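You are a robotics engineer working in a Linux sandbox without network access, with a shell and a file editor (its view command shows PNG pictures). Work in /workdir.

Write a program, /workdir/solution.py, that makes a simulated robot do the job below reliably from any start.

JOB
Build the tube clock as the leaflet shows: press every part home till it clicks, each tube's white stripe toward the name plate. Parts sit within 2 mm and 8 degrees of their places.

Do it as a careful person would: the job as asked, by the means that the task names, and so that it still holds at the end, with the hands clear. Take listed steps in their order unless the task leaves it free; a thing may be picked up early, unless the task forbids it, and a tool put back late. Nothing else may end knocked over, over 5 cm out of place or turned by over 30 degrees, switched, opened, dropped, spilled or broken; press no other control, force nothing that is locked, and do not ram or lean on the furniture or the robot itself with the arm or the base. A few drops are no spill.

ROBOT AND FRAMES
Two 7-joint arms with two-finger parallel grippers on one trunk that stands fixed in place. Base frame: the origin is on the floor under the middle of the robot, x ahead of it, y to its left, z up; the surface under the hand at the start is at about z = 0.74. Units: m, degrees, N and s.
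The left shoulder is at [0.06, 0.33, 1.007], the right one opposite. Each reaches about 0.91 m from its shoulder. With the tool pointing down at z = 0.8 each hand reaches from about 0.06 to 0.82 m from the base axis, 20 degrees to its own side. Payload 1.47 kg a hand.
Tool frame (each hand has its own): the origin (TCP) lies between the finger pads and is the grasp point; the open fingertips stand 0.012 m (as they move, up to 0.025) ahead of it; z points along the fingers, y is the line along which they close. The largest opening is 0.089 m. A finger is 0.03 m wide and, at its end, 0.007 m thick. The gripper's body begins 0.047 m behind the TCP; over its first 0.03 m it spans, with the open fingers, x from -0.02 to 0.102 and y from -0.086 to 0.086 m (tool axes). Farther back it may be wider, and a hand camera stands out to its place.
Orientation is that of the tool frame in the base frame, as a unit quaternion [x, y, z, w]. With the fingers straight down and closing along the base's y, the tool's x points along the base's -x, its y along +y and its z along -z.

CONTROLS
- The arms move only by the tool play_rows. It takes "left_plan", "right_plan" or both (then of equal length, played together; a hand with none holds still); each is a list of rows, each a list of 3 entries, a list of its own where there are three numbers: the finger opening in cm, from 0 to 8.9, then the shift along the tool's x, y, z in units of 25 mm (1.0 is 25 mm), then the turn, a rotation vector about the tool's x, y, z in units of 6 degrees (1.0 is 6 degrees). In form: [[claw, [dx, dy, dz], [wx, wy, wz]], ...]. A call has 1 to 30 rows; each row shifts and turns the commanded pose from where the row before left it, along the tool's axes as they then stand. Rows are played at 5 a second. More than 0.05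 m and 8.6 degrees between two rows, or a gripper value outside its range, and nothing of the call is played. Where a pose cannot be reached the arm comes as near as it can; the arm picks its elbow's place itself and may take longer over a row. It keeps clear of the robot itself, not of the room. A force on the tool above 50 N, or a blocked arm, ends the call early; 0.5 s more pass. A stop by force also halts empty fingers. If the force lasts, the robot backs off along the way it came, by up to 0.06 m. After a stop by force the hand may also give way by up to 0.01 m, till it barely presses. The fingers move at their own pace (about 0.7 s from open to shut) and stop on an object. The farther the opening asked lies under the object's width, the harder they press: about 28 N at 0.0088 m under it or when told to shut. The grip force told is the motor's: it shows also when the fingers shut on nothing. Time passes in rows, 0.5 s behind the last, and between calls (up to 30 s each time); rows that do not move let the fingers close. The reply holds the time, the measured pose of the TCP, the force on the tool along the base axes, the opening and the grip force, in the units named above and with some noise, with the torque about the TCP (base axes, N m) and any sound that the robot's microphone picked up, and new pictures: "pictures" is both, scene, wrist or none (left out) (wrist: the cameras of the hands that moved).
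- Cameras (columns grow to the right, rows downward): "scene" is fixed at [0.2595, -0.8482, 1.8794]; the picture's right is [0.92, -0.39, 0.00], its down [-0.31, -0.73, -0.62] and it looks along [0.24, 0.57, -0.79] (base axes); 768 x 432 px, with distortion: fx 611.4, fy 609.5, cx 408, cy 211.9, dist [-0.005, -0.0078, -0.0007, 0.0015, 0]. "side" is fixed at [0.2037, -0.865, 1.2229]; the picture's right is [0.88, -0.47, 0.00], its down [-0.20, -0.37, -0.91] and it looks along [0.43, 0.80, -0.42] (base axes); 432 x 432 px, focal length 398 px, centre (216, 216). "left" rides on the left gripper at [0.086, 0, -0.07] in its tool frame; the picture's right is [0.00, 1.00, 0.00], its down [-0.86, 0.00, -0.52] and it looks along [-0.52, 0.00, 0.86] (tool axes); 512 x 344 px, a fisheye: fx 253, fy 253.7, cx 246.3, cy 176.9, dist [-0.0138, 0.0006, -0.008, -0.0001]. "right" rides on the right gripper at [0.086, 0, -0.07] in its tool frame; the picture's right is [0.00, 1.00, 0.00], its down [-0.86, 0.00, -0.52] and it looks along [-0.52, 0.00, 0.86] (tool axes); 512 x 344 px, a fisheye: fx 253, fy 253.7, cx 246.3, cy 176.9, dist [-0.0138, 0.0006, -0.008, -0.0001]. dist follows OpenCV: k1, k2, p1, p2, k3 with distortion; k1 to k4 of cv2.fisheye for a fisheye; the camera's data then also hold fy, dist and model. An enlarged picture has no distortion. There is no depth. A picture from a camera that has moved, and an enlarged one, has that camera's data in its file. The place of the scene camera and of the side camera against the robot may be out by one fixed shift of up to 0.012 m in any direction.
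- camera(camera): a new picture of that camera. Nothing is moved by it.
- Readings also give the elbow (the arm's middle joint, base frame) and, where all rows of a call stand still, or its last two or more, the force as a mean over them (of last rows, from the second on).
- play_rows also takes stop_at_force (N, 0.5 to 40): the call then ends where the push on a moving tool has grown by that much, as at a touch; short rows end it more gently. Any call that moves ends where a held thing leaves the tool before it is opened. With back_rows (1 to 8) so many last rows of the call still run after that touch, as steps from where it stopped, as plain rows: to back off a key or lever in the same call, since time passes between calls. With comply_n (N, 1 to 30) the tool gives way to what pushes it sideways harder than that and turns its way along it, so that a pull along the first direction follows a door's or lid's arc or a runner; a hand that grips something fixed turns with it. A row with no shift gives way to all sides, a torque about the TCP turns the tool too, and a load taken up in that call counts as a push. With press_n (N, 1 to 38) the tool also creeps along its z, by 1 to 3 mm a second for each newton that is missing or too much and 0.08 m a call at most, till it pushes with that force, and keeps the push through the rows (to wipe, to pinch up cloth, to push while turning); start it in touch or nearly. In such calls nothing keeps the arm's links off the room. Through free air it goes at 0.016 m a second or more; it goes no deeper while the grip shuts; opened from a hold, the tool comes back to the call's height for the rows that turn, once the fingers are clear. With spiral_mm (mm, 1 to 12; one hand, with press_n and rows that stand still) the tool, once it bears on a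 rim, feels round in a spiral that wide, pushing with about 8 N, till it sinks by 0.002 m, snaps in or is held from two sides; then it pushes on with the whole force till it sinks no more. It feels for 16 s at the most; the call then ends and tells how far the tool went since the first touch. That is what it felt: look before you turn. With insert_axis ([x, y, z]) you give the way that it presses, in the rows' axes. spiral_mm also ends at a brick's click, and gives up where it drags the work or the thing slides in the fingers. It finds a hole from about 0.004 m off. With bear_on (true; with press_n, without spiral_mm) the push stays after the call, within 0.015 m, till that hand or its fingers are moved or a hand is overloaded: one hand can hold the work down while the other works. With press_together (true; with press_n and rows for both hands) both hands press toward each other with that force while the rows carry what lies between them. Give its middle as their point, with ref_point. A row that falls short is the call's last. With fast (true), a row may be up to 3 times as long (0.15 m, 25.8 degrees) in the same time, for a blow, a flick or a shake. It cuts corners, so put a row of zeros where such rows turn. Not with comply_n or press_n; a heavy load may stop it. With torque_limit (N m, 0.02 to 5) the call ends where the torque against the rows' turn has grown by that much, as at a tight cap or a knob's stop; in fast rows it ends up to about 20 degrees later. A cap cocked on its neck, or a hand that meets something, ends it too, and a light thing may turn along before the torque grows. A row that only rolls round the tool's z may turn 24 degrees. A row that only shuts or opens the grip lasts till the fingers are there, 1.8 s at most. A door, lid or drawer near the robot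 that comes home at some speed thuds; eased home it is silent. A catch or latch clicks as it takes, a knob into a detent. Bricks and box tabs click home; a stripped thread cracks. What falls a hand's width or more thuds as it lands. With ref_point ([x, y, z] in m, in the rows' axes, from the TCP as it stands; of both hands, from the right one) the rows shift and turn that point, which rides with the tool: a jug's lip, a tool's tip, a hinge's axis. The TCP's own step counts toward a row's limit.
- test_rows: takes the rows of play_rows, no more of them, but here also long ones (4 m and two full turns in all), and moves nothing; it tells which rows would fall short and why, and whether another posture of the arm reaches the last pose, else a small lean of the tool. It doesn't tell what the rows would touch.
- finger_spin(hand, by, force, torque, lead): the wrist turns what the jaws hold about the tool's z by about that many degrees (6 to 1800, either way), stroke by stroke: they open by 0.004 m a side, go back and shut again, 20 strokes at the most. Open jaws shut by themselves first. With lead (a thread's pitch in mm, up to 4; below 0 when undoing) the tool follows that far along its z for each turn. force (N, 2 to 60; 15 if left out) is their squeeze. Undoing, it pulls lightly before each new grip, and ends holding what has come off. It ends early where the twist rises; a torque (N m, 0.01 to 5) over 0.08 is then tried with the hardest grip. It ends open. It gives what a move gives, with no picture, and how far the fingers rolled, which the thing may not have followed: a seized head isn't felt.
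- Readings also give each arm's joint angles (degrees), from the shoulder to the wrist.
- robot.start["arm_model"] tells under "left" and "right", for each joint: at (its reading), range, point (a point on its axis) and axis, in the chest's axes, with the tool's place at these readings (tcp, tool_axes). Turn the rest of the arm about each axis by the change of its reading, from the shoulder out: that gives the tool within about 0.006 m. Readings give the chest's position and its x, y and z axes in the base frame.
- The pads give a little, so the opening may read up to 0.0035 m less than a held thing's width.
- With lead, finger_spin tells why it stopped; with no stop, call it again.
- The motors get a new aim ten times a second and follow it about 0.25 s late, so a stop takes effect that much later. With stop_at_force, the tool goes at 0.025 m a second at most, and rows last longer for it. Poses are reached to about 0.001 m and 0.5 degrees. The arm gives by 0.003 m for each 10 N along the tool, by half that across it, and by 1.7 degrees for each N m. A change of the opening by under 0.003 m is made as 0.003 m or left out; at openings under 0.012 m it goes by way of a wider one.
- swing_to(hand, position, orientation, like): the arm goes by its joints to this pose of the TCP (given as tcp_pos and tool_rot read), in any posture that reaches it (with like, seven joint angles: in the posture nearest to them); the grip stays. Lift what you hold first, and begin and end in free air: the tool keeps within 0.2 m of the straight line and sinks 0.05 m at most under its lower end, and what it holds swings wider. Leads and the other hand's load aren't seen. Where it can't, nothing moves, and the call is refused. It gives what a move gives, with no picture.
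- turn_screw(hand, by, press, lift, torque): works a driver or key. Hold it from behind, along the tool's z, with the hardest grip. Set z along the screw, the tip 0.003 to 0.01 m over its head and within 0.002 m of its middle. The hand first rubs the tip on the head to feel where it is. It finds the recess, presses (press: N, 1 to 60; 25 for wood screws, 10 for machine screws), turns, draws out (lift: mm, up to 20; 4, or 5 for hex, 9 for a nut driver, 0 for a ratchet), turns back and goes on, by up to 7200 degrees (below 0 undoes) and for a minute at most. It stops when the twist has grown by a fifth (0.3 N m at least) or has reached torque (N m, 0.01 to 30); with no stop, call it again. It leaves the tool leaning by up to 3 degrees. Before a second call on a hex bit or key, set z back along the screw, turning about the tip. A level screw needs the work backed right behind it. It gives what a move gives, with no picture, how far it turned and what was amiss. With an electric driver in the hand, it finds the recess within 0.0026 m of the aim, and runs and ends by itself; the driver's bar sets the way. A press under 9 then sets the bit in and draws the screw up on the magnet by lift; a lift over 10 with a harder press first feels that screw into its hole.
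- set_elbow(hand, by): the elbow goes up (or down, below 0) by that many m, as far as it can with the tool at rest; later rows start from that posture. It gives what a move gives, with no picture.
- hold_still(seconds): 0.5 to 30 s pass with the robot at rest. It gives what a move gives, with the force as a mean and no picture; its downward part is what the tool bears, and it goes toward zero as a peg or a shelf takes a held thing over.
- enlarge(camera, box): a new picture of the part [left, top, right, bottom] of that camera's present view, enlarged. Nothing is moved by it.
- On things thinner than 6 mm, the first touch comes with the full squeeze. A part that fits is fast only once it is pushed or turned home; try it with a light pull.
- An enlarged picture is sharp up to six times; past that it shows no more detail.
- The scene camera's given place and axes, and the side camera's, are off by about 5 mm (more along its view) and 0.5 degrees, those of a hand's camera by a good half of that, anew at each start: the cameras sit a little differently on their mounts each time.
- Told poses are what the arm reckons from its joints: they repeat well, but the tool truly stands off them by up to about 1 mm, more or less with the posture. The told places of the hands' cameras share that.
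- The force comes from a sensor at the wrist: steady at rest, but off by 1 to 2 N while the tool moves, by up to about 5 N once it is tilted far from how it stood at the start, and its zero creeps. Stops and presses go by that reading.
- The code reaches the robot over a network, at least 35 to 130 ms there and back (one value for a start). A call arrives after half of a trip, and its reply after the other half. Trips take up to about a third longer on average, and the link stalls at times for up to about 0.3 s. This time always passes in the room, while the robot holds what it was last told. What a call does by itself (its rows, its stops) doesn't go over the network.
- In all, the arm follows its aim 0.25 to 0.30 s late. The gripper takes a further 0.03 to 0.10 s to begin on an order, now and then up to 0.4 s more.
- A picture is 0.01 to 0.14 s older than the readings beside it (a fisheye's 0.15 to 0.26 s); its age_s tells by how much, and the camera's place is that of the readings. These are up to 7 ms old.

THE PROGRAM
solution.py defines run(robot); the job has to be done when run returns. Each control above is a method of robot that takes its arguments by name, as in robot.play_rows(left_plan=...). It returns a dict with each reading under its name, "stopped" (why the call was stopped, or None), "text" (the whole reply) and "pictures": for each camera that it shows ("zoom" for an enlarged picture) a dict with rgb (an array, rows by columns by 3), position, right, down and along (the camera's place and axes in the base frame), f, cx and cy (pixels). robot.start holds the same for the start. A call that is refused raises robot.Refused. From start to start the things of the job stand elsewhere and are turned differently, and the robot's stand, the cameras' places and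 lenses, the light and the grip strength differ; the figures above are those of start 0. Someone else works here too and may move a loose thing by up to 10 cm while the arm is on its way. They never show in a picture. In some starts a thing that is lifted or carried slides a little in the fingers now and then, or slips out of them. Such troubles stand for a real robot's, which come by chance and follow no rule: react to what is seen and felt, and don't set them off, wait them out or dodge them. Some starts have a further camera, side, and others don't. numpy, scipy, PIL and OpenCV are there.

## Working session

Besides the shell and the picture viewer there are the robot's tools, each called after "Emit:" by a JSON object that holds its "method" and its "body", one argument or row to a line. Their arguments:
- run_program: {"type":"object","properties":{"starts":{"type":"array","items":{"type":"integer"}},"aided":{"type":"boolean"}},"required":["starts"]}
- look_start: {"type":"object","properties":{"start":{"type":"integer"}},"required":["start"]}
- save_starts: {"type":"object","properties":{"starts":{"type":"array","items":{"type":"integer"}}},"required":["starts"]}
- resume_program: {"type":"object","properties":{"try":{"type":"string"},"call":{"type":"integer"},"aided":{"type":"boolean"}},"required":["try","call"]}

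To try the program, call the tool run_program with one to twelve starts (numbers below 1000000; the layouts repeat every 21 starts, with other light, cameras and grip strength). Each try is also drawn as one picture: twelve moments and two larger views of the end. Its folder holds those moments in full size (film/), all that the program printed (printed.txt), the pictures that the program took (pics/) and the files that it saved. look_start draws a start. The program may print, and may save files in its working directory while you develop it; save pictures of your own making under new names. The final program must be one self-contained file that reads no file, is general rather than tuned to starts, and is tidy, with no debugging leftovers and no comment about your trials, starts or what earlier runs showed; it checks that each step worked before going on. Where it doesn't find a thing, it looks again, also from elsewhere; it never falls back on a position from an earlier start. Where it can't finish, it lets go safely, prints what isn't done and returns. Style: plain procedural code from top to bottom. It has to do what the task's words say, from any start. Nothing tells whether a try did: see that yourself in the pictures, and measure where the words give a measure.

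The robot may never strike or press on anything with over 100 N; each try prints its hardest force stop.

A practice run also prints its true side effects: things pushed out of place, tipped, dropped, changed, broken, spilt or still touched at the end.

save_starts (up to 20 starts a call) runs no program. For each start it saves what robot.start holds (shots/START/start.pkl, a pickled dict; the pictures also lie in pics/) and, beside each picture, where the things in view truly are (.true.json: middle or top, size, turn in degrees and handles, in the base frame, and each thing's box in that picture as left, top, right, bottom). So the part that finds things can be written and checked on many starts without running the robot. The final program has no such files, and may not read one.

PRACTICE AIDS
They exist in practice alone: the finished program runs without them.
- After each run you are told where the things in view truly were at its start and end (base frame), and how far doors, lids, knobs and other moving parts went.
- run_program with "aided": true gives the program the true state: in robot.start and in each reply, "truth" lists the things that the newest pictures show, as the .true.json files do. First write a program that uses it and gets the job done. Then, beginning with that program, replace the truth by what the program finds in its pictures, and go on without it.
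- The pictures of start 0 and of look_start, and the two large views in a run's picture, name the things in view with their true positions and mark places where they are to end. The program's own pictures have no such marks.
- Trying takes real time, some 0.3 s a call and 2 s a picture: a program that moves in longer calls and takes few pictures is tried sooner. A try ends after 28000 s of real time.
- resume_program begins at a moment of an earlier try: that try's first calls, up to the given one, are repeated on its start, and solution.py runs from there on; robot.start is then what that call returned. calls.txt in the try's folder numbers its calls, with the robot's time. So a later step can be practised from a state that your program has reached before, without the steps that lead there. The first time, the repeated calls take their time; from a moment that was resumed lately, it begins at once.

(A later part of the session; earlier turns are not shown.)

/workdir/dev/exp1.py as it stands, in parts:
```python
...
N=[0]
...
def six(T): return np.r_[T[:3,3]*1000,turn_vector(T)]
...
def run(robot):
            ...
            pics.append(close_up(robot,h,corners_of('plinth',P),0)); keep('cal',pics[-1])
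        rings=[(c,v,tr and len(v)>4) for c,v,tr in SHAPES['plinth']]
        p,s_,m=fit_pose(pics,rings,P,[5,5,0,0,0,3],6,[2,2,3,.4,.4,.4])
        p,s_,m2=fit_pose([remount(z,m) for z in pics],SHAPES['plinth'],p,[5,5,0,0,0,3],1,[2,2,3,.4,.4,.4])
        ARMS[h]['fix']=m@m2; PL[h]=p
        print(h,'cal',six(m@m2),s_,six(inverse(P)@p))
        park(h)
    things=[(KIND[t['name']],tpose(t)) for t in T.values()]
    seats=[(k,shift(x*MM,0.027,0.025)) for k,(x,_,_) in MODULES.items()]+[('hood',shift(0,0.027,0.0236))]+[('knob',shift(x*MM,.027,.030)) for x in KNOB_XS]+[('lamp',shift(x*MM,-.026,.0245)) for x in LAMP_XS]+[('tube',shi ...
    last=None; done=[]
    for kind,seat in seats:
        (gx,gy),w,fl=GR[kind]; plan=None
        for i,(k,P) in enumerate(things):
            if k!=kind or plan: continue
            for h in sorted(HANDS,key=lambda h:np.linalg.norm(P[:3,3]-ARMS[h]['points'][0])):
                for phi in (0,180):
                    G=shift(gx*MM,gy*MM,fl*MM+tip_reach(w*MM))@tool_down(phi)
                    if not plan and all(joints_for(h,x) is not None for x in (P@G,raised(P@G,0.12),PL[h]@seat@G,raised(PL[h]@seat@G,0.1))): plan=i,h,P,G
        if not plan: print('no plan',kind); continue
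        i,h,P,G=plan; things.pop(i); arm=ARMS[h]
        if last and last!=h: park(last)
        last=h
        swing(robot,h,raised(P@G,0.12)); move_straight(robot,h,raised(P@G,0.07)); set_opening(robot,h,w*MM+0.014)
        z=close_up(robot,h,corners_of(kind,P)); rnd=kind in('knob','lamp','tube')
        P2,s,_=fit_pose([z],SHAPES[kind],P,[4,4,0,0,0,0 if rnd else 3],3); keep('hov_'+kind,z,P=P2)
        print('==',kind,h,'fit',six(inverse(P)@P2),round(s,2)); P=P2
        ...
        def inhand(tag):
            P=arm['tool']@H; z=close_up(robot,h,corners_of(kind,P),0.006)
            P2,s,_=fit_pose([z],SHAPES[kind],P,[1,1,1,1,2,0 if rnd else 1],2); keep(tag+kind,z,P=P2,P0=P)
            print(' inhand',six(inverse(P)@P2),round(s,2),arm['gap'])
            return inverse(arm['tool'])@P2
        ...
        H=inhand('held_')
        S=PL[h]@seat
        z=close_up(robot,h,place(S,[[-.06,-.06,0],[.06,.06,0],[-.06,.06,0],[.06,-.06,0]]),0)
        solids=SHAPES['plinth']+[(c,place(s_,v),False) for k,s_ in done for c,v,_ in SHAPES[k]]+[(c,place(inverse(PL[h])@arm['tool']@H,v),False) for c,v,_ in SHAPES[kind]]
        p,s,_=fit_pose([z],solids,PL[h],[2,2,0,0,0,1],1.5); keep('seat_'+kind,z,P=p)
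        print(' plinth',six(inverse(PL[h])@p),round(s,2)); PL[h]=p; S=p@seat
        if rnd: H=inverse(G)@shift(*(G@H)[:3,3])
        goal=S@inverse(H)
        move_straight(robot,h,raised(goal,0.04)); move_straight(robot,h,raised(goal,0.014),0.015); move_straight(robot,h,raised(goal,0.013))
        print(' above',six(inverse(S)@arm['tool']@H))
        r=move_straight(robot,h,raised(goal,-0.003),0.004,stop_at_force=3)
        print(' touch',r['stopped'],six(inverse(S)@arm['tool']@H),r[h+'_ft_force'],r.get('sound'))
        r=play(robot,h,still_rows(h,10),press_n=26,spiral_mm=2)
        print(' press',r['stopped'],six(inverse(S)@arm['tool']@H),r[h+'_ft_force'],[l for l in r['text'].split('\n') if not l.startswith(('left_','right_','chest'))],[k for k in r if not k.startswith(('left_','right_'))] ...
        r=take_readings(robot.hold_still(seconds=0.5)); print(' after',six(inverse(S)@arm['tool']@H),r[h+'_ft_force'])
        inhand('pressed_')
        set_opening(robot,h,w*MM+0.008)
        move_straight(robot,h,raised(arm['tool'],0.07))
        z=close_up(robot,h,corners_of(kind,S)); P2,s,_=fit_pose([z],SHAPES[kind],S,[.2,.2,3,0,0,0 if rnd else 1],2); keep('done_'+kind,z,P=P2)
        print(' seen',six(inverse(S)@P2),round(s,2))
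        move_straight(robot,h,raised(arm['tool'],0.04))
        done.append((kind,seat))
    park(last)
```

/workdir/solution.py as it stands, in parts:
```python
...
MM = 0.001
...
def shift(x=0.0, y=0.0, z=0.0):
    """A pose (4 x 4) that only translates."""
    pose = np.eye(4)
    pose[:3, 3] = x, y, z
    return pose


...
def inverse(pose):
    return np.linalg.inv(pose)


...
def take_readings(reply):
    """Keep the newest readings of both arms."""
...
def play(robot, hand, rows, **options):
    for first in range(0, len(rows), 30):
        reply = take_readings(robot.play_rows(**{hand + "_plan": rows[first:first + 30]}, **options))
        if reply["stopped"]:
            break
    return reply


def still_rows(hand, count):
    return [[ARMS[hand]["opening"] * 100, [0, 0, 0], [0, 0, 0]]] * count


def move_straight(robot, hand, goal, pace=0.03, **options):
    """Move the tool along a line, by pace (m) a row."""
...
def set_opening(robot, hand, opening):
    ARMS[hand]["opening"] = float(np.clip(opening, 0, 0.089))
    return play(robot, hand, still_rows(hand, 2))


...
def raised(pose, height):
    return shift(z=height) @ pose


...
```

Emit:
{"method": "run_program", "body": {
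  "starts": [0,3,8,11],
  "aided": true
}}

```text
start 0: the program crashed; ended at 92 s after 58 calls; force stops 0; side effects: clock logic is still touched; picture: runs/011_start0/film.png
truly, at the start (base frame, m): clock plinth middle [0.509, -0.105, 0.76], turned 171.0 degrees; logic module middle [0.586, 0.33, 0.748], turned 147.0 degrees; timer module middle [0.495, 0.333, 0.748], turned -121.0 degrees; power module middle [0.576, 0.217, 0.75], turned 42.0 degrees; buzzer module middle [0.646, 0.057, 0.749], turned -125.0 degrees; smoked hood middle [0.537, -0.404, 0.753], turned 123.0 degrees; brass knob middle [0.805, 0.215, 0.748], turned 93.0 degrees; brass knob middle [0.577, 0.026, 0.748], turned -66.0 degrees; dot lamp middle [0.751, 0.018, 0.762], turned 46.0 degrees; dot lamp middle [0.695, -0.495, 0.762], turned 112.0 degrees; glow tube middle [0.747, 0.193, 0.771], turned 167.0 degrees; glow tube middle [0.6, 0.157, 0.771], turned 21.0 degrees; glow tube middle [0.724, -0.157, 0.771], turned 3.0 degrees; glow tube middle [0.777, -0.327, 0.771], turned -5.0 degrees; glow tube middle [0.748, -0.27, 0.771], turned -137.0 degrees; glow tube middle [0.602, -0.228, 0.771], turned 122.0 degrees
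truly, at the end (base frame, m): clock plinth middle [0.509, -0.105, 0.76], turned 171.0 degrees; logic module middle [0.585, 0.33, 0.869], turned 147.0 degrees; timer module middle [0.515, -0.132, 0.772], turned 171.0 degrees; power module middle [0.576, 0.217, 0.75], turned 42.0 degrees; buzzer module middle [0.646, 0.057, 0.749], turned -125.0 degrees; smoked hood middle [0.537, -0.404, 0.753], turned 123.0 degrees; brass knob middle [0.805, 0.215, 0.748], turned 93.0 degrees; brass knob middle [0.577, 0.026, 0.748], turned -66.0 degrees; dot lamp middle [0.751, 0.018, 0.762], turned 46.0 degrees; dot lamp middle [0.695, -0.495, 0.762], turned 112.0 degrees; glow tube middle [0.747, 0.193, 0.771], turned 167.0 degrees; glow tube middle [0.6, 0.157, 0.771], turned 21.0 degrees; glow tube middle [0.724, -0.157, 0.771], turned 3.0 degrees; glow tube middle [0.777, -0.327, 0.771], turned -5.0 degrees; glow tube middle [0.748, -0.27, 0.771], turned -137.0 degrees; glow tube middle [0.602, -0.228, 0.771], turned 122.0 degrees
left cal [ 0.7  -0.59 -0.68 -0.   -0.49  0.06] 0.7603143418467584 [ 1.09 -2.62  0.    0.   -0.    0.26]
right cal [-1.02  0.44  0.18  0.12  0.06 -0.12] 0.9026845637583892 [-0.08  0.98 -0.    0.   -0.    0.55]
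== timer left fit [-0.55 -2.35  0.   -0.    0.   -0.23] 0.94
 down None [-0.08 -0.15 -0.7   0.06 -0.1   0.2 ]
 gap 0.0177 28.4 [-0.1, 0.2, 0.3]
 lift None 0.0177
 inhand [ 0.13 -0.   -0.13 -0.09  0.08 -0.1 ] 0.47 0.0177
 inhand [ 0.24 -0.19 -0.17  0.05  0.29 -0.01] 0.49 0.0177
 plinth [-0.06 -0.34 -0.    0.   -0.   -0.05] 0.98
 above [-0.02  0.46 13.44  0.01 -0.04  0.15]
 touch stopped in row 5 (left hand): the force on the tool changed by as much as was asked; the commanded pose now lies on the row's line, as far along as the tool got [-0.56  0.68  4.84  0.01 -0.04  0.15] [0.3, 0.0, 1.2] None
 press stopped in row 10 (left hand): it sank and bears again, or is held from two sides; the commanded pose is now the measured one [-1.31  0.21 -2.07 -0.26  0.52 -0.88] [0.4, -0.3, 0.7] ['time: 72.2', "left joints allow a turn about the tool's z of: [50.0, -340.0]", 'the left tool went since the first touch: [0.0005, 0.0, -0.0063]', 'heard: snap', 'stopped in row 10 (left hand): it sank and bears again, or is held from two sides; the commanded pose is now the measured one'] ['stopped', 'text', 'time', "left joints allow a turn about the tool's z of", 'the left tool went since the first touch', 'chest position', 'chest axes', 'heard', 'stopped in row 10 (left hand)', 'truth', 'pictures']
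 after [-1.33  0.31 -2.07 -0.26  0.52 -0.88] [0.0, 0.7, 0.9]
 inhand [-0.   -0.29  0.17  0.16  0.33  0.12] 0.74 0.0177
 seen [-0.04  0.1   1.32 -0.   -0.   -0.19] 0.97
== logic left fit [ 1.07 -0.02  0.    0.    0.    0.18] 0.86
 down None [ 0.69  0.09  0.09 -0.08  0.14  0.06]
 gap 0.0172 27.8 [0.3, 0.0, 0.3]
 lift None 0.0172
 inhand [ 0.3  -0.32 -0.08  0.02  0.62 -0.14] 0.48 0.0172
Traceback (most recent call last):
  File "solution.py", line 453, in run
    swing(robot,h,raised(goal,0.085)@shift(-0.04,0,0)); robot.hold_still(seconds=0.5)
    ~~~~~^^^^^^^^^^^^^^^^^^^^^^^^^^^^^^^^^^^^^^^^^^^^^
  File "solution.py", line 346, in swing
    raise Setback("a pose is out of reach")
<run_path>.Setback: a pose is out of reach

start 3: the program ran to its end; ended at 384 s after 268 calls; force stops 0; side effects: none; picture: runs/011_start3/film.png
truly, at the start (base frame, m): clock plinth middle [0.464, 0.061, 0.76], turned -125.0 degrees; logic module middle [0.623, 0.422, 0.748], turned 106.0 degrees; timer module middle [0.474, 0.383, 0.748], turned 118.0 degrees; power module middle [0.443, 0.269, 0.75], turned -169.0 degrees; buzzer module middle [0.488, 0.329, 0.749], turned -84.0 degrees; smoked hood middle [0.505, -0.244, 0.753], turned 151.0 degrees; brass knob middle [0.801, 0.314, 0.748], turned -5.0 degrees; brass knob middle [0.663, -0.11, 0.748], turned 58.0 degrees; dot lamp middle [0.722, -0.016, 0.762], turned 143.0 degrees; dot lamp middle [0.6, -0.338, 0.762], turned -160.0 degrees; glow tube middle [0.673, 0.145, 0.771], turned -161.0 degrees; glow tube middle [0.735, 0.295, 0.771], turned -27.0 degrees; glow tube middle [0.59, 0.287, 0.771], turned -48.0 degrees; glow tube middle [0.65, 0.03, 0.771], turned 125.0 degrees; glow tube middle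 [0.656, -0.025, 0.771], turned 108.0 degrees; glow tube middle [0.77, -0.253, 0.771], turned 24.0 degrees
truly, at the end (base frame, m): clock plinth middle [0.463, 0.062, 0.76], turned -125.0 degrees; logic module middle [0.516, 0.093, 0.778], turned -124.0 degrees; timer module middle [0.489, 0.055, 0.776], turned -123.0 degrees; power module middle [0.467, 0.022, 0.773], turned -125.0 degrees; buzzer module middle [0.446, -0.007, 0.772], turned -124.0 degrees; smoked hood middle [0.484, 0.047, 0.777], turned -125.0 degrees; brass knob middle [0.801, 0.314, 0.748], turned -5.0 degrees; brass knob middle [0.546, 0.136, 0.777], turned -125.0 degrees; dot lamp middle [0.722, -0.016, 0.762], turned 143.0 degrees; dot lamp middle [0.465, 0.112, 0.786], turned -124.0 degrees; glow tube middle [0.498, 0.16, 0.796], turned -126.0 degrees; glow tube middle [0.481, 0.136, 0.795], turned -126.0 degrees; glow tube middle [0.449, 0.089, 0.795], turned -126.0 degrees; glow tube middle [0.65, 0.03, 0.771], turned 125.0 degrees; glow tube middle [0.656, -0.025, 0.771], turned 108.0 degrees; glow tube middle [0.77, -0.253, 0.771], turned 24.0 degrees
much as was asked; the commanded pose now lies on the row's line, as far along as the tool got [-0.01 -0.43  6.46  0.05  0.1  -0.14] [-0.5, 0.0, 0.6] None
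 press stopped in row 10 (left hand): it sank and bears again, or is held from two sides; the commanded pose is now the measured one [-2.53  1.34 -0.54  0.11  0.2  -0.14] [0.3, -0.5, 0.4] ['time: 350.4', "left joints allow a turn about the tool's z of: [80.0, -320.0]", 'the left tool went since the first touch: [0.0027, 0.001, -0.007]', 'heard: snap', 'stopped in row 10 (left hand): it sank and bears again, or is held from two sides; the commanded pose is now the measured one'] ['stopped', 'text', 'time', "left joints allow a turn about the tool's z of", 'the left tool went since the first touch', 'chest position', 'chest axes', 'heard', 'stopped in row 10 (left hand)', 'truth', 'pictures']
 after [-2.53  1.34 -0.54  0.11  0.2  -0.14] [-0.3, -0.5, 0.2]
 inhand [ 0.32 -0.55 -0.37  0.31  0.38  0.  ] 0.49 0.0184
 seen [-0.01  0.02  1.27 -0.   -0.    0.  ] 0.47
== tube left fit [-0.68 -0.99 -0.    0.    0.    0.  ] 0.92
 down None [ 0.24  0.23  0.3   0.16 -0.2   0.01]
 gap 0.0189 28.0 [-0.4, -0.3, 0.0]
 lift None 0.0189
 inhand [-0.15 -0.29  0.16  0.24 -0.3   0.  ] 0.41 0.0189
 inhand [ 0.07 -0.8   0.13  0.13 -0.04 -0.  ] 0.84 0.0184
 plinth [ 0.1   0.37 -0.    0.   -0.    0.01] 0.99
 above [ 0.53  0.11 13.94 -0.41 -0.04 -0.41]
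 touch stopped in row 5 (left hand): the force on the tool changed by as much as was asked; the commanded pose now lies on the row's line, as far along as the tool got [-1.34  0.86  4.93  0.1  -0.05  0.1 ] [-0.2, -0.1, -0.4] None
 press stopped in row 10 (left hand): it sank and bears again, or is held from two sides; the commanded pose is now the measured one [-1.69  0.75 -0.06 -0.26 -0.25  0.1 ] [-0.2, 1.3, 1.2] ['time: 376.2', "left joints allow a turn about the tool's z of: [90.0, -310.0]", 'the left tool went since the first touch: [0.0007, 0.0005, -0.0052]', 'heard: snap', 'stopped in row 10 (left hand): it sank and bears again, or is held from two sides; the commanded pose is now the measured one'] ['stopped', 'text', 'time', "left joints allow a turn about the tool's z of", 'the left tool went since the first touch', 'chest position', 'chest axes', 'heard', 'stopped in row 10 (left hand)', 'truth', 'pictures']
 after [-1.66  0.71 -0.06 -0.36 -0.2  -0.  ] [-0.6, 1.6, 0.3]
 inhand [ 0.52 -0.26 -0.15  0.29  0.17  0.  ] 0.78 0.0184
 seen [-0.02  0.12  0.57 -0.    0.    0.  ] 0.87

start 8: the program ran to its end; ended at 433 s after 295 calls; force stops 0; side effects: none; picture: runs/011_start8/film.png
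truly, at the start (base frame, m): clock plinth middle [0.624, 0.019, 0.76], turned -90.0 degrees; logic module middle [0.742, 0.296, 0.748], turned 32.0 degrees; timer module middle [0.661, 0.523, 0.748], turned -53.0 degrees; power module middle [0.443, 0.027, 0.75], turned 141.0 degrees; buzzer module middle [0.525, 0.372, 0.749], turned -140.0 degrees; smoked hood middle [0.534, -0.379, 0.753], turned -146.0 degrees; brass knob middle [0.537, 0.217, 0.748], turned 169.0 degrees; brass knob middle [0.722, 0.137, 0.748], turned -81.0 degrees; dot lamp middle [0.702, 0.179, 0.762], turned 28.0 degrees; dot lamp middle [0.427, -0.226, 0.762], turned -144.0 degrees; glow tube middle [0.747, -0.072, 0.771], turned 115.0 degrees; glow tube middle [0.595, 0.213, 0.771], turned -150.0 degrees; glow tube middle [0.744, 0.418, 0.771], turned -78.0 degrees; glow tube middle [0.844, -0.254, 0.771], turned 124.0 degrees; glow tube middle [0.503, -0.102, 0.771], turned 101.0 degrees; glow tube middle [0.621, -0.17, 0.771], turned 3.0 degrees
truly, at the end (base frame, m): clock plinth middle [0.624, 0.02, 0.76], turned -90.0 degrees; logic module middle [0.65, 0.074, 0.772], turned -89.0 degrees; timer module middle [0.649, 0.03, 0.776], turned -90.0 degrees; power module middle [0.65, -0.01, 0.773], turned -90.0 degrees; buzzer module middle [0.65, -0.046, 0.772], turned -90.0 degrees; smoked hood middle [0.65, 0.02, 0.777], turned -90.0 degrees; brass knob middle [0.649, 0.128, 0.777], turned -89.0 degrees; brass knob middle [0.722, 0.137, 0.748], turned -81.0 degrees; dot lamp middle [0.597, 0.063, 0.786], turned -90.0 degrees; dot lamp middle [0.597, -0.023, 0.786], turned -87.0 degrees; glow tube middle [0.747, -0.072, 0.771], turned 115.0 degrees; glow tube middle [0.596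, 0.121, 0.795], turned -90.0 degrees; glow tube middle [0.597, 0.091, 0.795], turned -90.0 degrees; glow tube middle [0.844, -0.254, 0.771], turned 124.0 degrees; glow tube middle [0.597, 0.035, 0.795], turned -89.0 degrees; glow tube middle [0.621, -0.17, 0.771], turned 3.0 degrees
as asked; the commanded pose now lies on the row's line, as far along as the tool got [-0.08  0.59  6.49  0.16 -0.32 -0.07] [-0.4, 0.1, -0.1] None
 press stopped in row 10 (left hand): it sank and bears again, or is held from two sides; the commanded pose is now the measured one [-1.11  0.06  0.49 -0.08 -0.08 -0.07] [0.6, -0.1, 0.5] ['time: 388.1', "left joints allow a turn about the tool's z of: [140.0, -270.0]", 'the left tool went since the first touch: [-0.0006, 0.0008, -0.0059]', 'heard: snap', 'stopped in row 10 (left hand): it sank and bears again, or is held from two sides; the commanded pose is now the measured one'] ['stopped', 'text', 'time', "left joints allow a turn about the tool's z of", 'the left tool went since the first touch', 'chest position', 'chest axes', 'heard', 'stopped in row 10 (left hand)', 'truth', 'pictures']
 after [-1.11  0.06  0.49 -0.08 -0.08 -0.07] [0.2, -0.2, 0.2]
 inhand [ 0.16 -0.13 -0.03  0.18 -0.19  0.  ] 0.74 0.0184
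 seen [-0.03  0.01  0.61  0.    0.    0.  ] 0.96
== tube right fit [-1.59 -0.96 -0.   -0.    0.    0.  ] 0.94
 down None [-0.25  0.11  0.5  -0.09  0.07 -0.2 ]
 gap 0.0187 27.7 [-0.4, 0.0, 0.3]
 lift None 0.0187
 inhand [-0.47  0.25  0.22  0.43  1.05  0.  ] 1.0 0.0187
 inhand [-0.15  0.15  0.11 -0.03 -0.19 -0.  ] 0.22 0.0184
 plinth [-0.08 -0.13  0.   -0.   -0.   -0.11] 1.0
 above [ 0.19 -0.83 12.01 -0.49  0.   -0.16]
 touch stopped in row 4 (right hand): the force on the tool changed by as much as was asked; the commanded pose now lies on the row's line, as far along as the tool got [-0.32 -0.03  7.41 -0.08 -0.4   0.33] [0.1, 0.0, -0.2] None
 press stopped in row 10 (right hand): it sank and bears again, or is held from two sides; the commanded pose is now the measured one [-4.4  -0.86  0.21  0.08  0.4   0.33] [0.4, -1.1, 1.6] ['time: 424.4', "right joints allow a turn about the tool's z of: [60.0, -320.0]", 'the right tool went since the first touch: [-0.0015, 0.0032, -0.0071]', 'heard: snap', 'stopped in row 10 (right hand): it sank and bears again, or is held from two sides; the commanded pose is now the measured one'] ['stopped', 'text', 'time', "right joints allow a turn about the tool's z of", 'the right tool went since the first touch', 'chest position', 'chest axes', 'heard', 'stopped in row 10 (right hand)', 'truth', 'pictures']
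 after [-4.5  -0.86  0.21  0.08  0.4   0.33] [0.4, -2.2, 0.5]
 inhand [ 0.04 -0.01  0.03 -0.01  0.04  0.  ] 0.19 0.0184
 seen [-0.01 -0.03  0.88  0.   -0.    0.  ] 0.31

start 11: the program ran to its end; ended at 416 s after 270 calls; force stops 0; side effects: none; picture: runs/011_start11/film.png
truly, at the start (base frame, m): clock plinth middle [0.529, -0.078, 0.76], turned 54.0 degrees; logic module middle [0.445, 0.406, 0.748], turned -79.0 degrees; timer module middle [0.524, 0.187, 0.748], turned 138.0 degrees; power module middle [0.573, 0.332, 0.75], turned -44.0 degrees; buzzer module middle [0.747, 0.182, 0.749], turned -27.0 degrees; smoked hood middle [0.447, -0.372, 0.753], turned 12.0 degrees; brass knob middle [0.584, 0.132, 0.748], turned -121.0 degrees; brass knob middle [0.742, -0.017, 0.748], turned 11.0 degrees; dot lamp middle [0.756, 0.062, 0.762], turned 106.0 degrees; dot lamp middle [0.612, -0.313, 0.762], turned 76.0 degrees; glow tube middle [0.423, 0.222, 0.771], turned -131.0 degrees; glow tube middle [0.722, 0.275, 0.771], turned 177.0 degrees; glow tube middle [0.469, 0.145, 0.771], turned 103.0 degrees; glow tube middle [0.713, -0.153, 0.771], turned -14.0 degrees; glow tube middle [0.548, -0.269, 0.771], turned 57.0 degrees; glow tube middle [0.732, -0.221, 0.771], turned 167.0 degrees
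truly, at the end (base frame, m): clock plinth middle [0.528, -0.077, 0.76], turned 54.0 degrees; logic module middle [0.476, -0.106, 0.772], turned 55.0 degrees; timer module middle [0.501, -0.07, 0.772], turned 55.0 degrees; power module middle [0.525, -0.038, 0.773], turned 54.0 degrees; buzzer module middle [0.546, -0.008, 0.772], turned 54.0 degrees; smoked hood middle [0.507, -0.062, 0.777], turned 54.0 degrees; brass knob middle [0.444, -0.15, 0.777], turned 54.0 degrees; brass knob middle [0.742, -0.017, 0.748], turned 11.0 degrees; dot lamp middle [0.756, 0.062, 0.762], turned 106.0 degrees; dot lamp middle [0.525, -0.128, 0.787], turned 55.0 degrees; glow tube middle [0.491, -0.175, 0.796], turned 53.0 degrees; glow tube middle [0.509, -0.151, 0.795], turned 54.0 degrees; glow tube middle [0.541, -0.105, 0.796], turned 52.0 degrees; glow tube middle [0.713, -0.153, 0.771], turned -14.0 degrees; glow tube middle [0.548, -0.269, 0.771], turned 57.0 degrees; glow tube middle [0.732, -0.221, 0.771], turned 167.0 degrees
.3]
 lift None 0.0187
 inhand [ 0.26  0.03  0.23 -0.44 -0.18 -0.  ] 0.89 0.0187
 inhand [0.31 0.2  0.5  0.01 1.1  0.  ] 0.66 0.0187
 plinth [ 0.75 -0.01  0.   -0.    0.   -0.03] 0.99
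 above [-0.75 -0.19 13.4   0.05 -0.15  0.07]
 touch stopped in row 4 (left hand): the force on the tool changed by as much as was asked; the commanded pose now lies on the row's line, as far along as the tool got [ 0.35 -0.01  6.3   0.05 -0.15  0.07] [-0.6, -0.2, 0.2] None
 press stopped in row 10 (left hand): it sank and bears again, or is held from two sides; the commanded pose is now the measured one [-0.38  0.57  0.7   0.61 -0.06  0.07] [-0.5, -0.3, 0.6] ['time: 365.5', "left joints allow a turn about the tool's z of: [110.0, -280.0]", 'the left tool went since the first touch: [-0.0003, 0.0001, -0.0056]', 'heard: snap', 'stopped in row 10 (left hand): it sank and bears again, or is held from two sides; the commanded pose is now the measured one'] ['stopped', 'text', 'time', "left joints allow a turn about the tool's z of", 'the left tool went since the first touch', 'chest position', 'chest axes', 'heard', 'stopped in row 10 (left hand)', 'truth', 'pictures']
 after [-0.38  0.57  0.7   0.61 -0.06  0.07] [-0.5, 0.0, 0.6]
 inhand [ 0.2  -0.01  0.14  0.23  0.46  0.  ] 0.8 0.0185
 seen [ 0.01 -0.02  0.87  0.    0.   -0.  ] 0.32
== tube left fit [-1.46 -1.01 -0.   -0.    0.    0.  ] 0.94
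 down None [ 0.71  0.04  0.1  -0.23 -0.11 -0.24]
 gap 0.0185 28.0 [0.1, -0.3, -0.2]
 lift None 0.0185
 inhand [-0.13  0.33  0.07 -0.02  0.42  0.  ] 0.78 0.0185
 inhand [-0.06  0.5  -0.   -0.05  1.4   0.  ] 0.83 0.0185
 plinth [-0.74  0.05 -0.    0.   -0.   -0.02] 1.0
 above [ 0.73  0.09 13.4  -0.31 -0.36  0.14]
 touch stopped in row 5 (left hand): the force on the tool changed by as much as was asked; the commanded pose now lies on the row's line, as far along as the tool got [-1.    0.42  1.5   0.21  0.15 -0.27] [-0.4, 0.0, -0.4] None
 press None [-0.34  0.47  1.31 -0.96  1.13 -0.27] [-1.4, -8.2, 5.4] ['time: 408.1', "left joints allow a turn about the tool's z of: [300.0, -100.0]", 'the left tool went since the first touch: [-0.0004, 0.0021, -0.0001]'] ['stopped', 'text', 'time', "left joints allow a turn about the tool's z of", 'the left tool went since the first touch', 'chest position', 'chest axes', 'truth', 'pictures']
 after [-0.25  0.53  1.41 -0.96  1.13 -0.27] [-1.6, -8.0, 5.8]
 inhand [-0.09 -0.29  0.06  0.21  0.53  0.  ] 0.92 0.0185
 seen [-0.03 -0.12  2.99  0.   -0.    0.  ] 0.83
```

```bash
cd /workdir; for s in 3 8 11; do echo "#### $s"; sed -E "s/stopped in row ([0-9]+) \([a-z]+ hand\): the force[^\[]*/F\1 /; s/stopped in row ([0-9]+) \([a-z]+ hand\): it sank[^\[']*/SANK /g; s/\['stopped.*//; s/\"[a-z]+ joints allow[^\"]*\",//; s/the [a-z]+ tool went since the first touch/went/; s/ +/ /g" runs/011_start$s/printed.txt | grep -v -E "^ (lift|after|down|gap|inhand)"; done
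```

```text
#### 3
left cal [ 4.27 1.23 -3.85 0.14 -0.09 0.08] 0.9630350194552529 [ 0.64 -1.33 -0. -0. -0. -0.17]
right cal [-3.66 -2.03 -0.59 -0.11 0.14 0.19] 0.937094682230869 [-0.74 0.47 0. -0. -0. 0.27]
== timer left fit [-0.67 1.07 0. -0. 0. -0.19] 1.0
 plinth [-0.33 -0.55 -0. -0. -0. 0.01] 1.0
 above [ 0.5 0.68 13.46 -0.13 0.13 -0.05]
 touch F4 [ 0.52 -0.04 5.16 -0.13 0.13 -0.05] [0.2, -0.3, 0.5] None
 press None [ 1.87 -1.84 3.65 0.86 -2.45 -2.2 ] [6.7, -2.9, 1.8] ['time: 82.8', 'went: [-0.0024, 0.0016, -0.0011]'] 
 seen [-0.01 -0.06 -0.94 0. -0. -0.16] 0.25
== logic left fit [-0.34 0.49 0. 0. 0. 0.1 ] 0.92
 plinth [ 0.27 -0.72 0. 0. -0. -0.16] 0.26
 above [ 0.13 -0.18 13.21 -0.02 -0.39 0.34]
 touch F4 [-0.54 0.44 6.28 0.08 -0.19 0.08] [0.1, -0.7, 0.2] None
 press None [-0.48 0.62 4.16 0.29 -0.03 0.69] [-1.3, 1.7, 9.4] ['time: 129.0', 'went: [-0.0001, 0.0001, -0.0002]'] 
 seen [ 0.02 0.11 1.17 -0. 0. 0.15] 0.32
== buzzer left fit [-0.71 -0.74 0. 0. 0. 0.06] 0.85
 plinth [ 0.39 -0.58 -0. 0. 0. 0.22] 1.0
 above [ 0.15 0.21 13.15 -0.31 -0.09 -0.44]
 touch F5 [ 0.02 -0.35 5.05 -0.21 -0.14 0.07] [0.0, -0.3, 0.4] None
 press SANK [-1.45 1.96 -1.95 -0.14 0.47 0.23] [0.6, -0.8, -0.3] ['time: 159.6', 'went: [0.0016, 0.0006, -0.0068]', 'heard: snap', 'SANK '] 
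 seen [-0. 0.04 0.29 -0. 0. 0.13] 0.35
== power left fit [ 0.16 -0.66 0. 0. 0. 0.02] 0.77
 plinth [-0.31 -0.19 -0. 0. 0. 0.01] 1.0
 above [ 0.15 -0.2 13.7 -0.05 -0.05 0.17]
 touch F5 [-0.25 1.62 5.18 0.36 -0. 0.17] [1.4, -1.2, 0.9] None
 press SANK [ 0.09 1.44 -1.87 -0.41 -0.25 -0.7 ] [1.0, -1.3, 0.5] ['time: 189.0', 'went: [0.0005, 0.0002, -0.0058]', 'heard: snap', 'SANK '] 
 seen [ 0.01 -0.09 -0.33 0. 0. -0.09] 0.36
== hood right fit [-0.34 -0.23 -0. 0. -0. -0.3 ] 0.8
 plinth [ 0.65 -1.73 0. 0. -0. 0.1 ] 0.99
 above [ 0.49 -0.49 12.71 0.07 0. 0.16]
 touch F3 [ 0.04 -0.19 7.91 0.07 0. 0.16] [-0.3, 0.0, -0.6] None
 press SANK [-0.32 -2.06 0.11 -0.04 0.05 0.05] [-2.4, 0.4, -0.7] ['time: 219.6', 'went: [-0.0014, 0.0005, -0.0065]', 'heard: snap', 'SANK '] 
 seen [ 0. 0.11 1.05 -0. 0. -0.04] 0.92
== knob right fit [ 1.26 -0.82 -0. 0. 0. 0. ] 0.81
 plinth [-0.19 0.3 0. -0. 0. -0.01] 1.0
 above [ 0.41 -0.22 13.01 -0.21 -0.15 -0.33]
 touch F3 [ 0.23 -0.54 9.41 -0.15 -0.05 -0.08] [-0.3, -0.6, -0.2] None
 press SANK [-0.01 -0.51 -8.57 0.02 1.03 0.08] [0.1, 0.4, 0.8] ['time: 250.6', 'went: [-0.0004, 0.0001, -0.0181]', 'heard: snap', 'SANK '] 
 seen [-0.01 0. -0.03 -0. -0. -0. ] 0.66
no plan knob
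== lamp right fit [ 0.24 0.91 0. 0. 0. -0. ] 0.96
 plinth [ 0.11 -0.2 0. -0. 0. 0.01] 0.99
 above [-0.31 -0.92 13.22 -0.1 0.05 0.17]
 touch F4 [ 0.06 0.3 6.02 -0.1 0.05 -0.34] [-0.3, 0.1, 0.2] None
 press SANK [ 0.04 -1.02 -0.38 0.01 0.26 -0.34] [-0.3, 0.7, 0.5] ['time: 276.0', 'went: [-0.0011, 0.0003, -0.0061]', 'heard: snap', 'SANK '] 
 seen [-0. -0.06 0.69 0. 0. 0. ] 0.95
no plan lamp
== tube left fit [ 0.81 -0.01 -0. -0. 0. 0. ] 0.94
 plinth [ 0.55 -0.91 -0. 0. -0. 0.03] 0.99
 above [ 0.04 0.86 14. 0. 0. -0.01]
 touch F5 [-0.49 0.48 1.7 0.05 0.1 -0.01] [0.4, -0.2, 0.1] None
 press None [-0.66 0.64 1.5 0. 0. -0.83] [-1.2, 1.7, 7.3] ['time: 320.8', 'went: [0.0004, 0.0, 0.0]'] 
 seen [-0.02 -0.13 2.31 0. 0. 0. ] 0.89
== tube left fit [-1.22 -0.71 -0. 0. 0. 0. ] 0.96
 plinth [-0.11 0.18 -0. 0. -0. -0.03] 0.98
 above [ 0.17 -0.67 13.26 0.05 0.1 -0.24]
 touch F4 [-0.01 -0.43 6.46 0.05 0.1 -0.14] [-0.5, 0.0, 0.6] None
 press SANK [-2.53 1.34 -0.54 0.11 0.2 -0.14] [0.3, -0.5, 0.4] ['time: 350.4', 'went: [0.0027, 0.001, -0.007]', 'heard: snap', 'SANK '] 
 seen [-0.01 0.02 1.27 -0. -0. 0. ] 0.47
== tube left fit [-0.68 -0.99 -0. 0. 0. 0. ] 0.92
 plinth [ 0.1 0.37 -0. 0. -0. 0.01] 0.99
 above [ 0.53 0.11 13.94 -0.41 -0.04 -0.41]
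 touch F5 [-1.34 0.86 4.93 0.1 -0.05 0.1 ] [-0.2, -0.1, -0.4] None
 press SANK [-1.69 0.75 -0.06 -0.26 -0.25 0.1 ] [-0.2, 1.3, 1.2] ['time: 376.2', 'went: [0.0007, 0.0005, -0.0052]', 'heard: snap', 'SANK '] 
 seen [-0.02 0.12 0.57 -0. 0. 0. ] 0.87
#### 8
left cal [ 0.04 1.09 2.17 0.33 -0.09 0.02] 0.9163424124513618 [-1.69 -0.91 0. 0. 0. 0.2 ]
right cal [ 1.09 -0.51 -2.04 -0. 0.41 0.22] 0.9699197860962567 [ 0.44 0.18 -0. 0. 0. 0.3 ]
== timer left fit [-1.56 0.46 0. -0. 0. 0.37] 0.97
 plinth [ 0.13 -0.06 -0. -0. -0. 0.03] 1.0
 above [-0.45 -0.08 13.17 0.21 0.26 -0.19]
 touch F5 [-0.05 0.52 5.37 0.21 0.26 -0.27] [-0.2, 0.2, 1.2] None
 press None [-1.31 0.26 2.26 1.1 -0.32 -0.03] [5.4, -0.6, 6.0] ['time: 81.5', 'went: [-0.0007, 0.0011, -0.003]'] 
 seen [-0.02 0.01 4.02 0. -0. -0. ] 0.65
== logic left fit [-0.46 1.34 0. -0. -0. 0.12] 0.97
 plinth [-0. 0.04 0. -0. 0. 0.02] 1.0
 above [ 0.27 0.79 12.22 -0.45 -0.18 -0.26]
 touch F4 [ 0.72 -0.03 5.58 -0.05 0.06 0.06] [-0.5, 0.3, 1.3] None
 press SANK [-0.26 -0.03 -1.43 0.77 -0.91 0.87] [0.6, -0.7, 0.2] ['time: 119.5', 'went: [-0.0008, 0.0015, -0.0063]', 'heard: snap', 'SANK '] 
 seen [-0.01 -0.19 1.07 0. -0. 0.04] 0.89
== buzzer left fit [-1.27 -1.05 0. -0. 0. 0.55] 0.94
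 plinth [-0.05 -0.42 0. -0. -0. 0.1 ] 1.0
 above [-0.08 -0.23 12.59 0.45 -0.16 -0.01]
 touch F4 [-0.17 0.29 6.01 -0.2 -0. -0.01] [-0.1, -0.4, 0.2] None
 press SANK [-0.65 0.14 -2.59 -0.12 -1.06 -0.01] [0.3, -0.3, 0.3] ['time: 150.8', 'went: [-0.0001, 0.0017, -0.0074]', 'heard: snap', 'SANK '] 
 seen [-0.02 0.06 -0.31 -0. 0. -0. ] 0.88
== power left fit [ 1.7 -0.73 0. 0. -0. 0.25] 0.86
 plinth [-0.46 0.08 -0. -0. 0. -0.01] 1.0
 above [ 0.33 0.44 13.01 -0.19 -0.03 0.43]
 touch F5 [-0.39 0.39 5. -0.02 -0.03 -0.05] [0.2, -0.1, 0.3] None
 press SANK [ 2.92 0.37 -1.72 0.14 0.13 -0.05] [1.2, -0.4, 0.9] ['time: 183.4', 'went: [-0.0007, -0.003, -0.0067]', 'heard: snap', 'SANK '] 
 seen [ 0.05 0.16 1.53 -0. 0. 0.09] 0.68
== hood right fit [ 0.31 0.22 -0. -0. -0. -0.06] 0.64
 plinth [ 0.06 -0.37 -0. 0. -0. 0.11] 1.0
 above [ 0.55 0.06 13.31 0.05 -0.17 0.02]
 touch F5 [-0.4 -0.58 5.71 0.13 -0.09 -0.06] [-0.1, 0.0, -0.1] None
 press SANK [-0.6 -0.88 0. -0.03 0.72 -0.3 ] [0.7, 0.5, -0.3] ['time: 217.0', 'went: [-0.0005, -0.0004, -0.0052]', 'heard: snap', 'SANK '] 
 seen [-0.01 -0.07 0.73 0. 0. 0.01] 0.95
== knob left fit [ 0.88 -0.45 0. 0. -0. -0. ] 0.5
 plinth [ 0.24 -0.04 -0. -0. 0. 0.05] 1.0
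 above [-0.08 -0.11 12.69 0.08 0.08 0.02]
 touch F3 [ 1.02 -0.12 8.09 0.08 0.08 0.02] [-0.1, 0.0, -0.4] None
 press SANK [ 0.89 -0.45 -9.41 -0. -0.49 -0.23] [0.6, -0.8, -0.3] ['time: 254.0', 'went: [-0.0003, 0.0005, -0.0098]', 'heard: snap', 'SANK '] 
 seen [-0. -0.01 0.15 0. -0. -0. ] 0.62
no plan knob
== lamp left fit [-0.34 1.33 0. 0. -0. -0. ] 0.96
 plinth [ 0.19 -0.05 0. -0. 0. 0. ] 1.0
 above [ 0.01 -0.17 11.96 -0. -0.16 -0.23]
 touch F4 [-0.13 0.38 0.87 -0.24 0.24 -0.23] [0.4, -0.2, 0.7] None
 press SANK [ 0.1 0.72 -0.44 0.64 -1.3 -0.88] [0.1, -0.6, 0.4] ['time: 296.1', 'went: [-0.0007, 0.001, -0.0012]', 'heard: snap', 'SANK '] 
 seen [-0. -0.05 1.15 0. -0. -0. ] 0.79
== lamp right fit [-1.11 1.53 0. 0. -0. -0. ] 0.96
 plinth [-0.17 0. 0. -0. -0. 0.02] 0.99
 above [ 0.45 -0.11 12.55 -0. -0.16 -0.27]
 touch F4 [ 0.7 0.04 6.75 0.08 -0.24 -0.11] [0.2, -0.4, 0.4] None
 press SANK [-2.61 -1.13 -0.55 0.24 0.08 -0.43] [1.1, 0.1, 0.7] ['time: 330.3', 'went: [-0.0024, 0.0025, -0.0073]', 'heard: snap', 'SANK '] 
 seen [-0.02 -0.08 1.37 0. -0. 0. ] 0.33
== tube left fit [-1.01 -0.72 0. 0. 0. 0. ] 0.94
 plinth [-0.03 -0.24 0. -0. 0. -0.08] 0.97
 above [ 0.02 -0.28 12.51 -0.16 0.32 -0.48]
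 touch F4 [ 0. 0.14 5.81 -0.24 0.24 0.09] [-0.1, -0.4, -0.2] None
 press SANK [-0.95 -0.05 0.21 -0.24 0.08 -0.23] [0.2, -0.3, 0.0] ['time: 361.8', 'went: [-0.0004, 0.0011, -0.0059]', 'heard: snap', 'SANK '] 
 seen [-0.03 0.07 0.8 -0. 0. 0. ] 0.98
== tube left fit [-1.66 0.13 -0. 0. 0. 0. ] 0.96
 plinth [-0.01 -0.02 0. -0. -0. -0.08] 0.99
 above [-0.08 0.29 12.99 0.16 -0.32 -0.07]
 touch F4 [-0.08 0.59 6.49 0.16 -0.32 -0.07] [-0.4, 0.1, -0.1] None
 press SANK [-1.11 0.06 0.49 -0.08 -0.08 -0.07] [0.6, -0.1, 0.5] ['time: 388.1', 'went: [-0.0006, 0.0008, -0.0059]', 'heard: snap', 'SANK '] 
 seen [-0.03 0.01 0.61 0. 0. 0. ] 0.96
== tube right fit [-1.59 -0.96 -0. -0. 0. 0. ] 0.94
 plinth [-0.08 -0.13 0. -0. -0. -0.11] 1.0
 above [ 0.19 -0.83 12.01 -0.49 0. -0.16]
 touch F4 [-0.32 -0.03 7.41 -0.08 -0.4 0.33] [0.1, 0.0, -0.2] None
 press SANK [-4.4 -0.86 0.21 0.08 0.4 0.33] [0.4, -1.1, 1.6] ['time: 424.4', 'went: [-0.0015, 0.0032, -0.0071]', 'heard: snap', 'SANK '] 
 seen [-0.01 -0.03 0.88 0. -0. 0. ] 0.31
#### 11
left cal [-1.46 2.67 -3.43 -0.09 -0.17 0.07] 0.9552529182879378 [ 0.47 -1.12 -0. 0. 0. -0.12]
right cal [ 3.66 -1.93 -0.53 0.15 0.25 -0.32] 0.9725490196078431 [-0.19 0.42 0. -0. 0. 0.24]
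== timer left fit [-1.58 -0.11 0. -0. 0. -0.39] 1.0
 plinth [-0.18 -0.13 -0. -0. -0. 0.02] 1.0
 above [ 0.23 0.11 12.37 0.14 -0.11 -0.1 ]
 touch F4 [ 0.4 -0.09 4.36 0.09 0.04 0.16] [0.0, 0.6, 0.1] None
 press SANK [-1.18 0.9 -2.02 -0.38 -0.11 0.05] [-0.4, 0.3, -0.2] ['time: 68.9', 'went: [-0.0021, -0.0003, -0.0066]', 'heard: snap', 'SANK '] 
 seen [-0.03 0.11 1.32 -0. 0. -0.12] 0.94
== logic left fit [-0.61 1.1 0. -0. 0. 0.41] 0.86
 plinth [-0.03 -0.21 0. -0. 0. 0.04] 1.0
 above [ 0.21 -0.37 13.91 -0.19 -0.12 -0.18]
 touch F4 [-0.37 0.31 5.5 -0.04 -0.07 -0.18] [0.0, -0.3, -0.3] None
 press SANK [-1.11 0.33 -2.09 -0.5 0.81 0.74] [0.9, -0.4, -0.7] ['time: 108.3', 'went: [-0.0002, 0.0, -0.0057]', 'heard: snap', 'SANK '] 
 seen [-0.03 -0.22 2.17 0. -0. 0.21] 0.82
== buzzer left fit [ 0.04 0.09 0. -0. 0. -0.33] 0.95
 plinth [-0.11 0.34 0. -0. -0. -0.03] 1.0
 above [ 0.71 0.96 12.22 -0.11 -0.1 0.2 ]
 touch F4 [-0.17 1.28 6.11 0.35 0.05 -0.21] [-0.5, 0.1, -0.2] None
 press SANK [ 0.22 1.24 -2.2 -2.01 0.23 -0.06] [-0.3, 0.4, 0.5] ['time: 146.9', 'went: [-0.0014, 0.0012, -0.0067]', 'heard: snap', 'SANK '] 
 seen [ 0.01 0.1 -1.45 -0. 0. -0.16] 0.56
== power left fit [-0.41 0.55 0. 0. -0. -0.1 ] 0.76
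 plinth [ 0.07 0.11 0. -0. 0. 0.14] 1.0
 above [ 0.32 -0.01 13.15 0.18 -0.05 -0.22]
 touch F4 [ 0.3 0.3 6.36 0.13 -0.15 0.09] [0.2, -0.1, 0.0] None
 press SANK [-0.12 0.31 -1.6 -0.84 0.73 0.29] [0.7, -0.6, -0.4] ['time: 183.8', 'went: [-0.0003, 0.0006, -0.0059]', 'heard: snap', 'SANK '] 
 seen [-0. 0.17 -0.91 -0. 0. -0.02] 0.59
== hood right fit [-1.12 -0.11 0. 0. 0. 0.21] 0.68
 plinth [-0.13 0.25 -0. -0. -0. 0.15] 0.98
 above [-0.08 -0.35 12.81 0.02 -0.12 0.02]
 touch F4 [-0.5 -0.28 6.01 0.02 -0.12 0.02] [-0.7, 0.2, -1.0] None
 press SANK [-0.59 -0.05 -0.09 -0.34 -0.06 -0.5 ] [-0.9, 0.1, -1.6] ['time: 216.7', 'went: [-0.0005, 0.0, -0.0013]', 'heard: snap', 'SANK '] 
 seen [ 0.01 0.11 0.03 -0. 0. -0.01] 0.91
== knob left fit [-1.59 0.7 -0. 0. -0. 0. ] 0.69
 plinth [ 0.01 0.07 0. -0. 0. 0.04] 1.0
 above [ 0.2 0.23 12.02 0.31 0.1 -0.18]
 touch F3 [ 0.15 0.5 9.72 0.26 -0. -0.18] [-0.1, -0.9, -0.7] None
 press SANK [ -1.57 0.36 -10.08 0. -0. -0.18] [-1.0, 0.4, 1.2] ['time: 248.8', 'went: [-0.0006, 0.0, -0.0189]', 'heard: snap', 'SANK '] 
 seen [ 0.01 0.02 -0.2 -0. 0. -0. ] 0.66
no plan knob
== lamp right fit [-1.03 1. 0. 0. -0. -0. ] 0.96
 plinth [-0.17 0.68 0. -0. 0. -0.03] 1.0
 above [-1.62 -0.21 13.46 -0.25 0.26 0.26]
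 touch F4 [-0.9 1.26 6.06 -0.05 -0.1 0.26] [-0.7, 0.0, 0.5] None
 press None [-0.18 -1.17 0.26 0.1 -0.31 -0.61] [-0.8, 0.2, 6.1] ['time: 292.6', 'went: [0.0003, 0.0001, 0.0]'] 
 seen [-0. 0.23 1.5 -0. 0. -0. ] 0.91
no plan lamp
== tube left fit [-1.36 0.62 -0. -0. 0. 0. ] 0.94
 plinth [ 0.01 -0.11 0. -0. 0. -0.02] 1.0
 above [ 1.05 -0.02 12.84 0.15 0.05 0.2 ]
 touch F4 [-0.59 0.03 4.44 0.15 0.05 0.2 ] [-0.1, -0.4, -0.5] None
 press None [-0.62 -0.31 0.85 -0.56 -0.1 -1.34] [0.1, -0.6, 5.2] ['time: 338.4', 'went: [-0.0004, 0.0001, -0.0001]'] 
 seen [-0.04 -0.14 2.89 0. -0. 0. ] 0.98
== tube left fit [-0.43 0.08 -0. -0. 0. 0. ] 0.96
 plinth [ 0.75 -0.01 0. -0. 0. -0.03] 0.99
 above [-0.75 -0.19 13.4 0.05 -0.15 0.07]
 touch F4 [ 0.35 -0.01 6.3 0.05 -0.15 0.07] [-0.6, -0.2, 0.2] None
 press SANK [-0.38 0.57 0.7 0.61 -0.06 0.07] [-0.5, -0.3, 0.6] ['time: 365.5', 'went: [-0.0003, 0.0001, -0.0056]', 'heard: snap', 'SANK '] 
 seen [ 0.01 -0.02 0.87 0. 0. -0. ] 0.32
== tube left fit [-1.46 -1.01 -0. -0. 0. 0. ] 0.94
 plinth [-0.74 0.05 -0. 0. -0. -0.02] 1.0
 above [ 0.73 0.09 13.4 -0.31 -0.36 0.14]
 touch F5 [-1. 0.42 1.5 0.21 0.15 -0.27] [-0.4, 0.0, -0.4] None
 press None [-0.34 0.47 1.31 -0.96 1.13 -0.27] [-1.4, -8.2, 5.4] ['time: 408.1', 'went: [-0.0004, 0.0021, -0.0001]'] 
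 seen [-0.03 -0.12 2.99 0. -0. 0. ] 0.83
```

View /workdir/runs/011_start11/film.png

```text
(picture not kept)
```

```bash
cd /workdir; python - <<'E'
s=open('dev/exp1.py').read()
s=s.replace("shift(x*MM,0.027,0.025)","shift(x*MM,0.027,0.0236)")
s=s.replace("raised(PL[h]@seat@G,0.1))","raised(PL[h]@seat@G,0.085)@shift(-0.04,0,0))")
a=s.index("        move_straight(robot,h,raised(goal,0.04))"); b=s.index("        set_opening(robot,h,w*MM+0.008)")
s=s[:a]+'''        err=lambda: six(inverse(S)@arm['tool']@H)
        up=0.016 if kind=='knob' else 0.012
        move_straight(robot,h,raised(goal,0.04)); print(' a40',err())
        for k in range(3): move_straight(robot,h,raised(goal,up),0.015); print(' a',err())
        robot_=take_readings(robot.hold_still(seconds=1)); print(' a still',err())
        for F in (6,10,14,18,22,26,30):
            r=play(robot,h,still_rows(h,8),press_n=F,bear_on=True,**({'comply_n':3} if N[0]%2 else {}))
            print(' press',F,N[0]%2,r['stopped'],err(),r[h+'_ft_force'],r.get('heard'))
            if r.get('heard'): break
        r=play(robot,h,still_rows(h,5),press_n=1); print(' ease',err(),r[h+'_ft_force'],r.get('heard'))
        r=move_straight(robot,h,raised(arm['tool'],0.0015),0.001,stop_at_force=4); print(' pull',bool(r['stopped']),err(),r[h+'_ft_force'],r.get('heard'))
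        inhand('pressed_')
'''+s[b:]
open('dev/exp2.py','w').write(s)
E
cat src/{a_geom,b_model,c_vision,e_motion}.py dev/exp2.py > solution.py; python -c "import solution"
```

```text
(no output)
```

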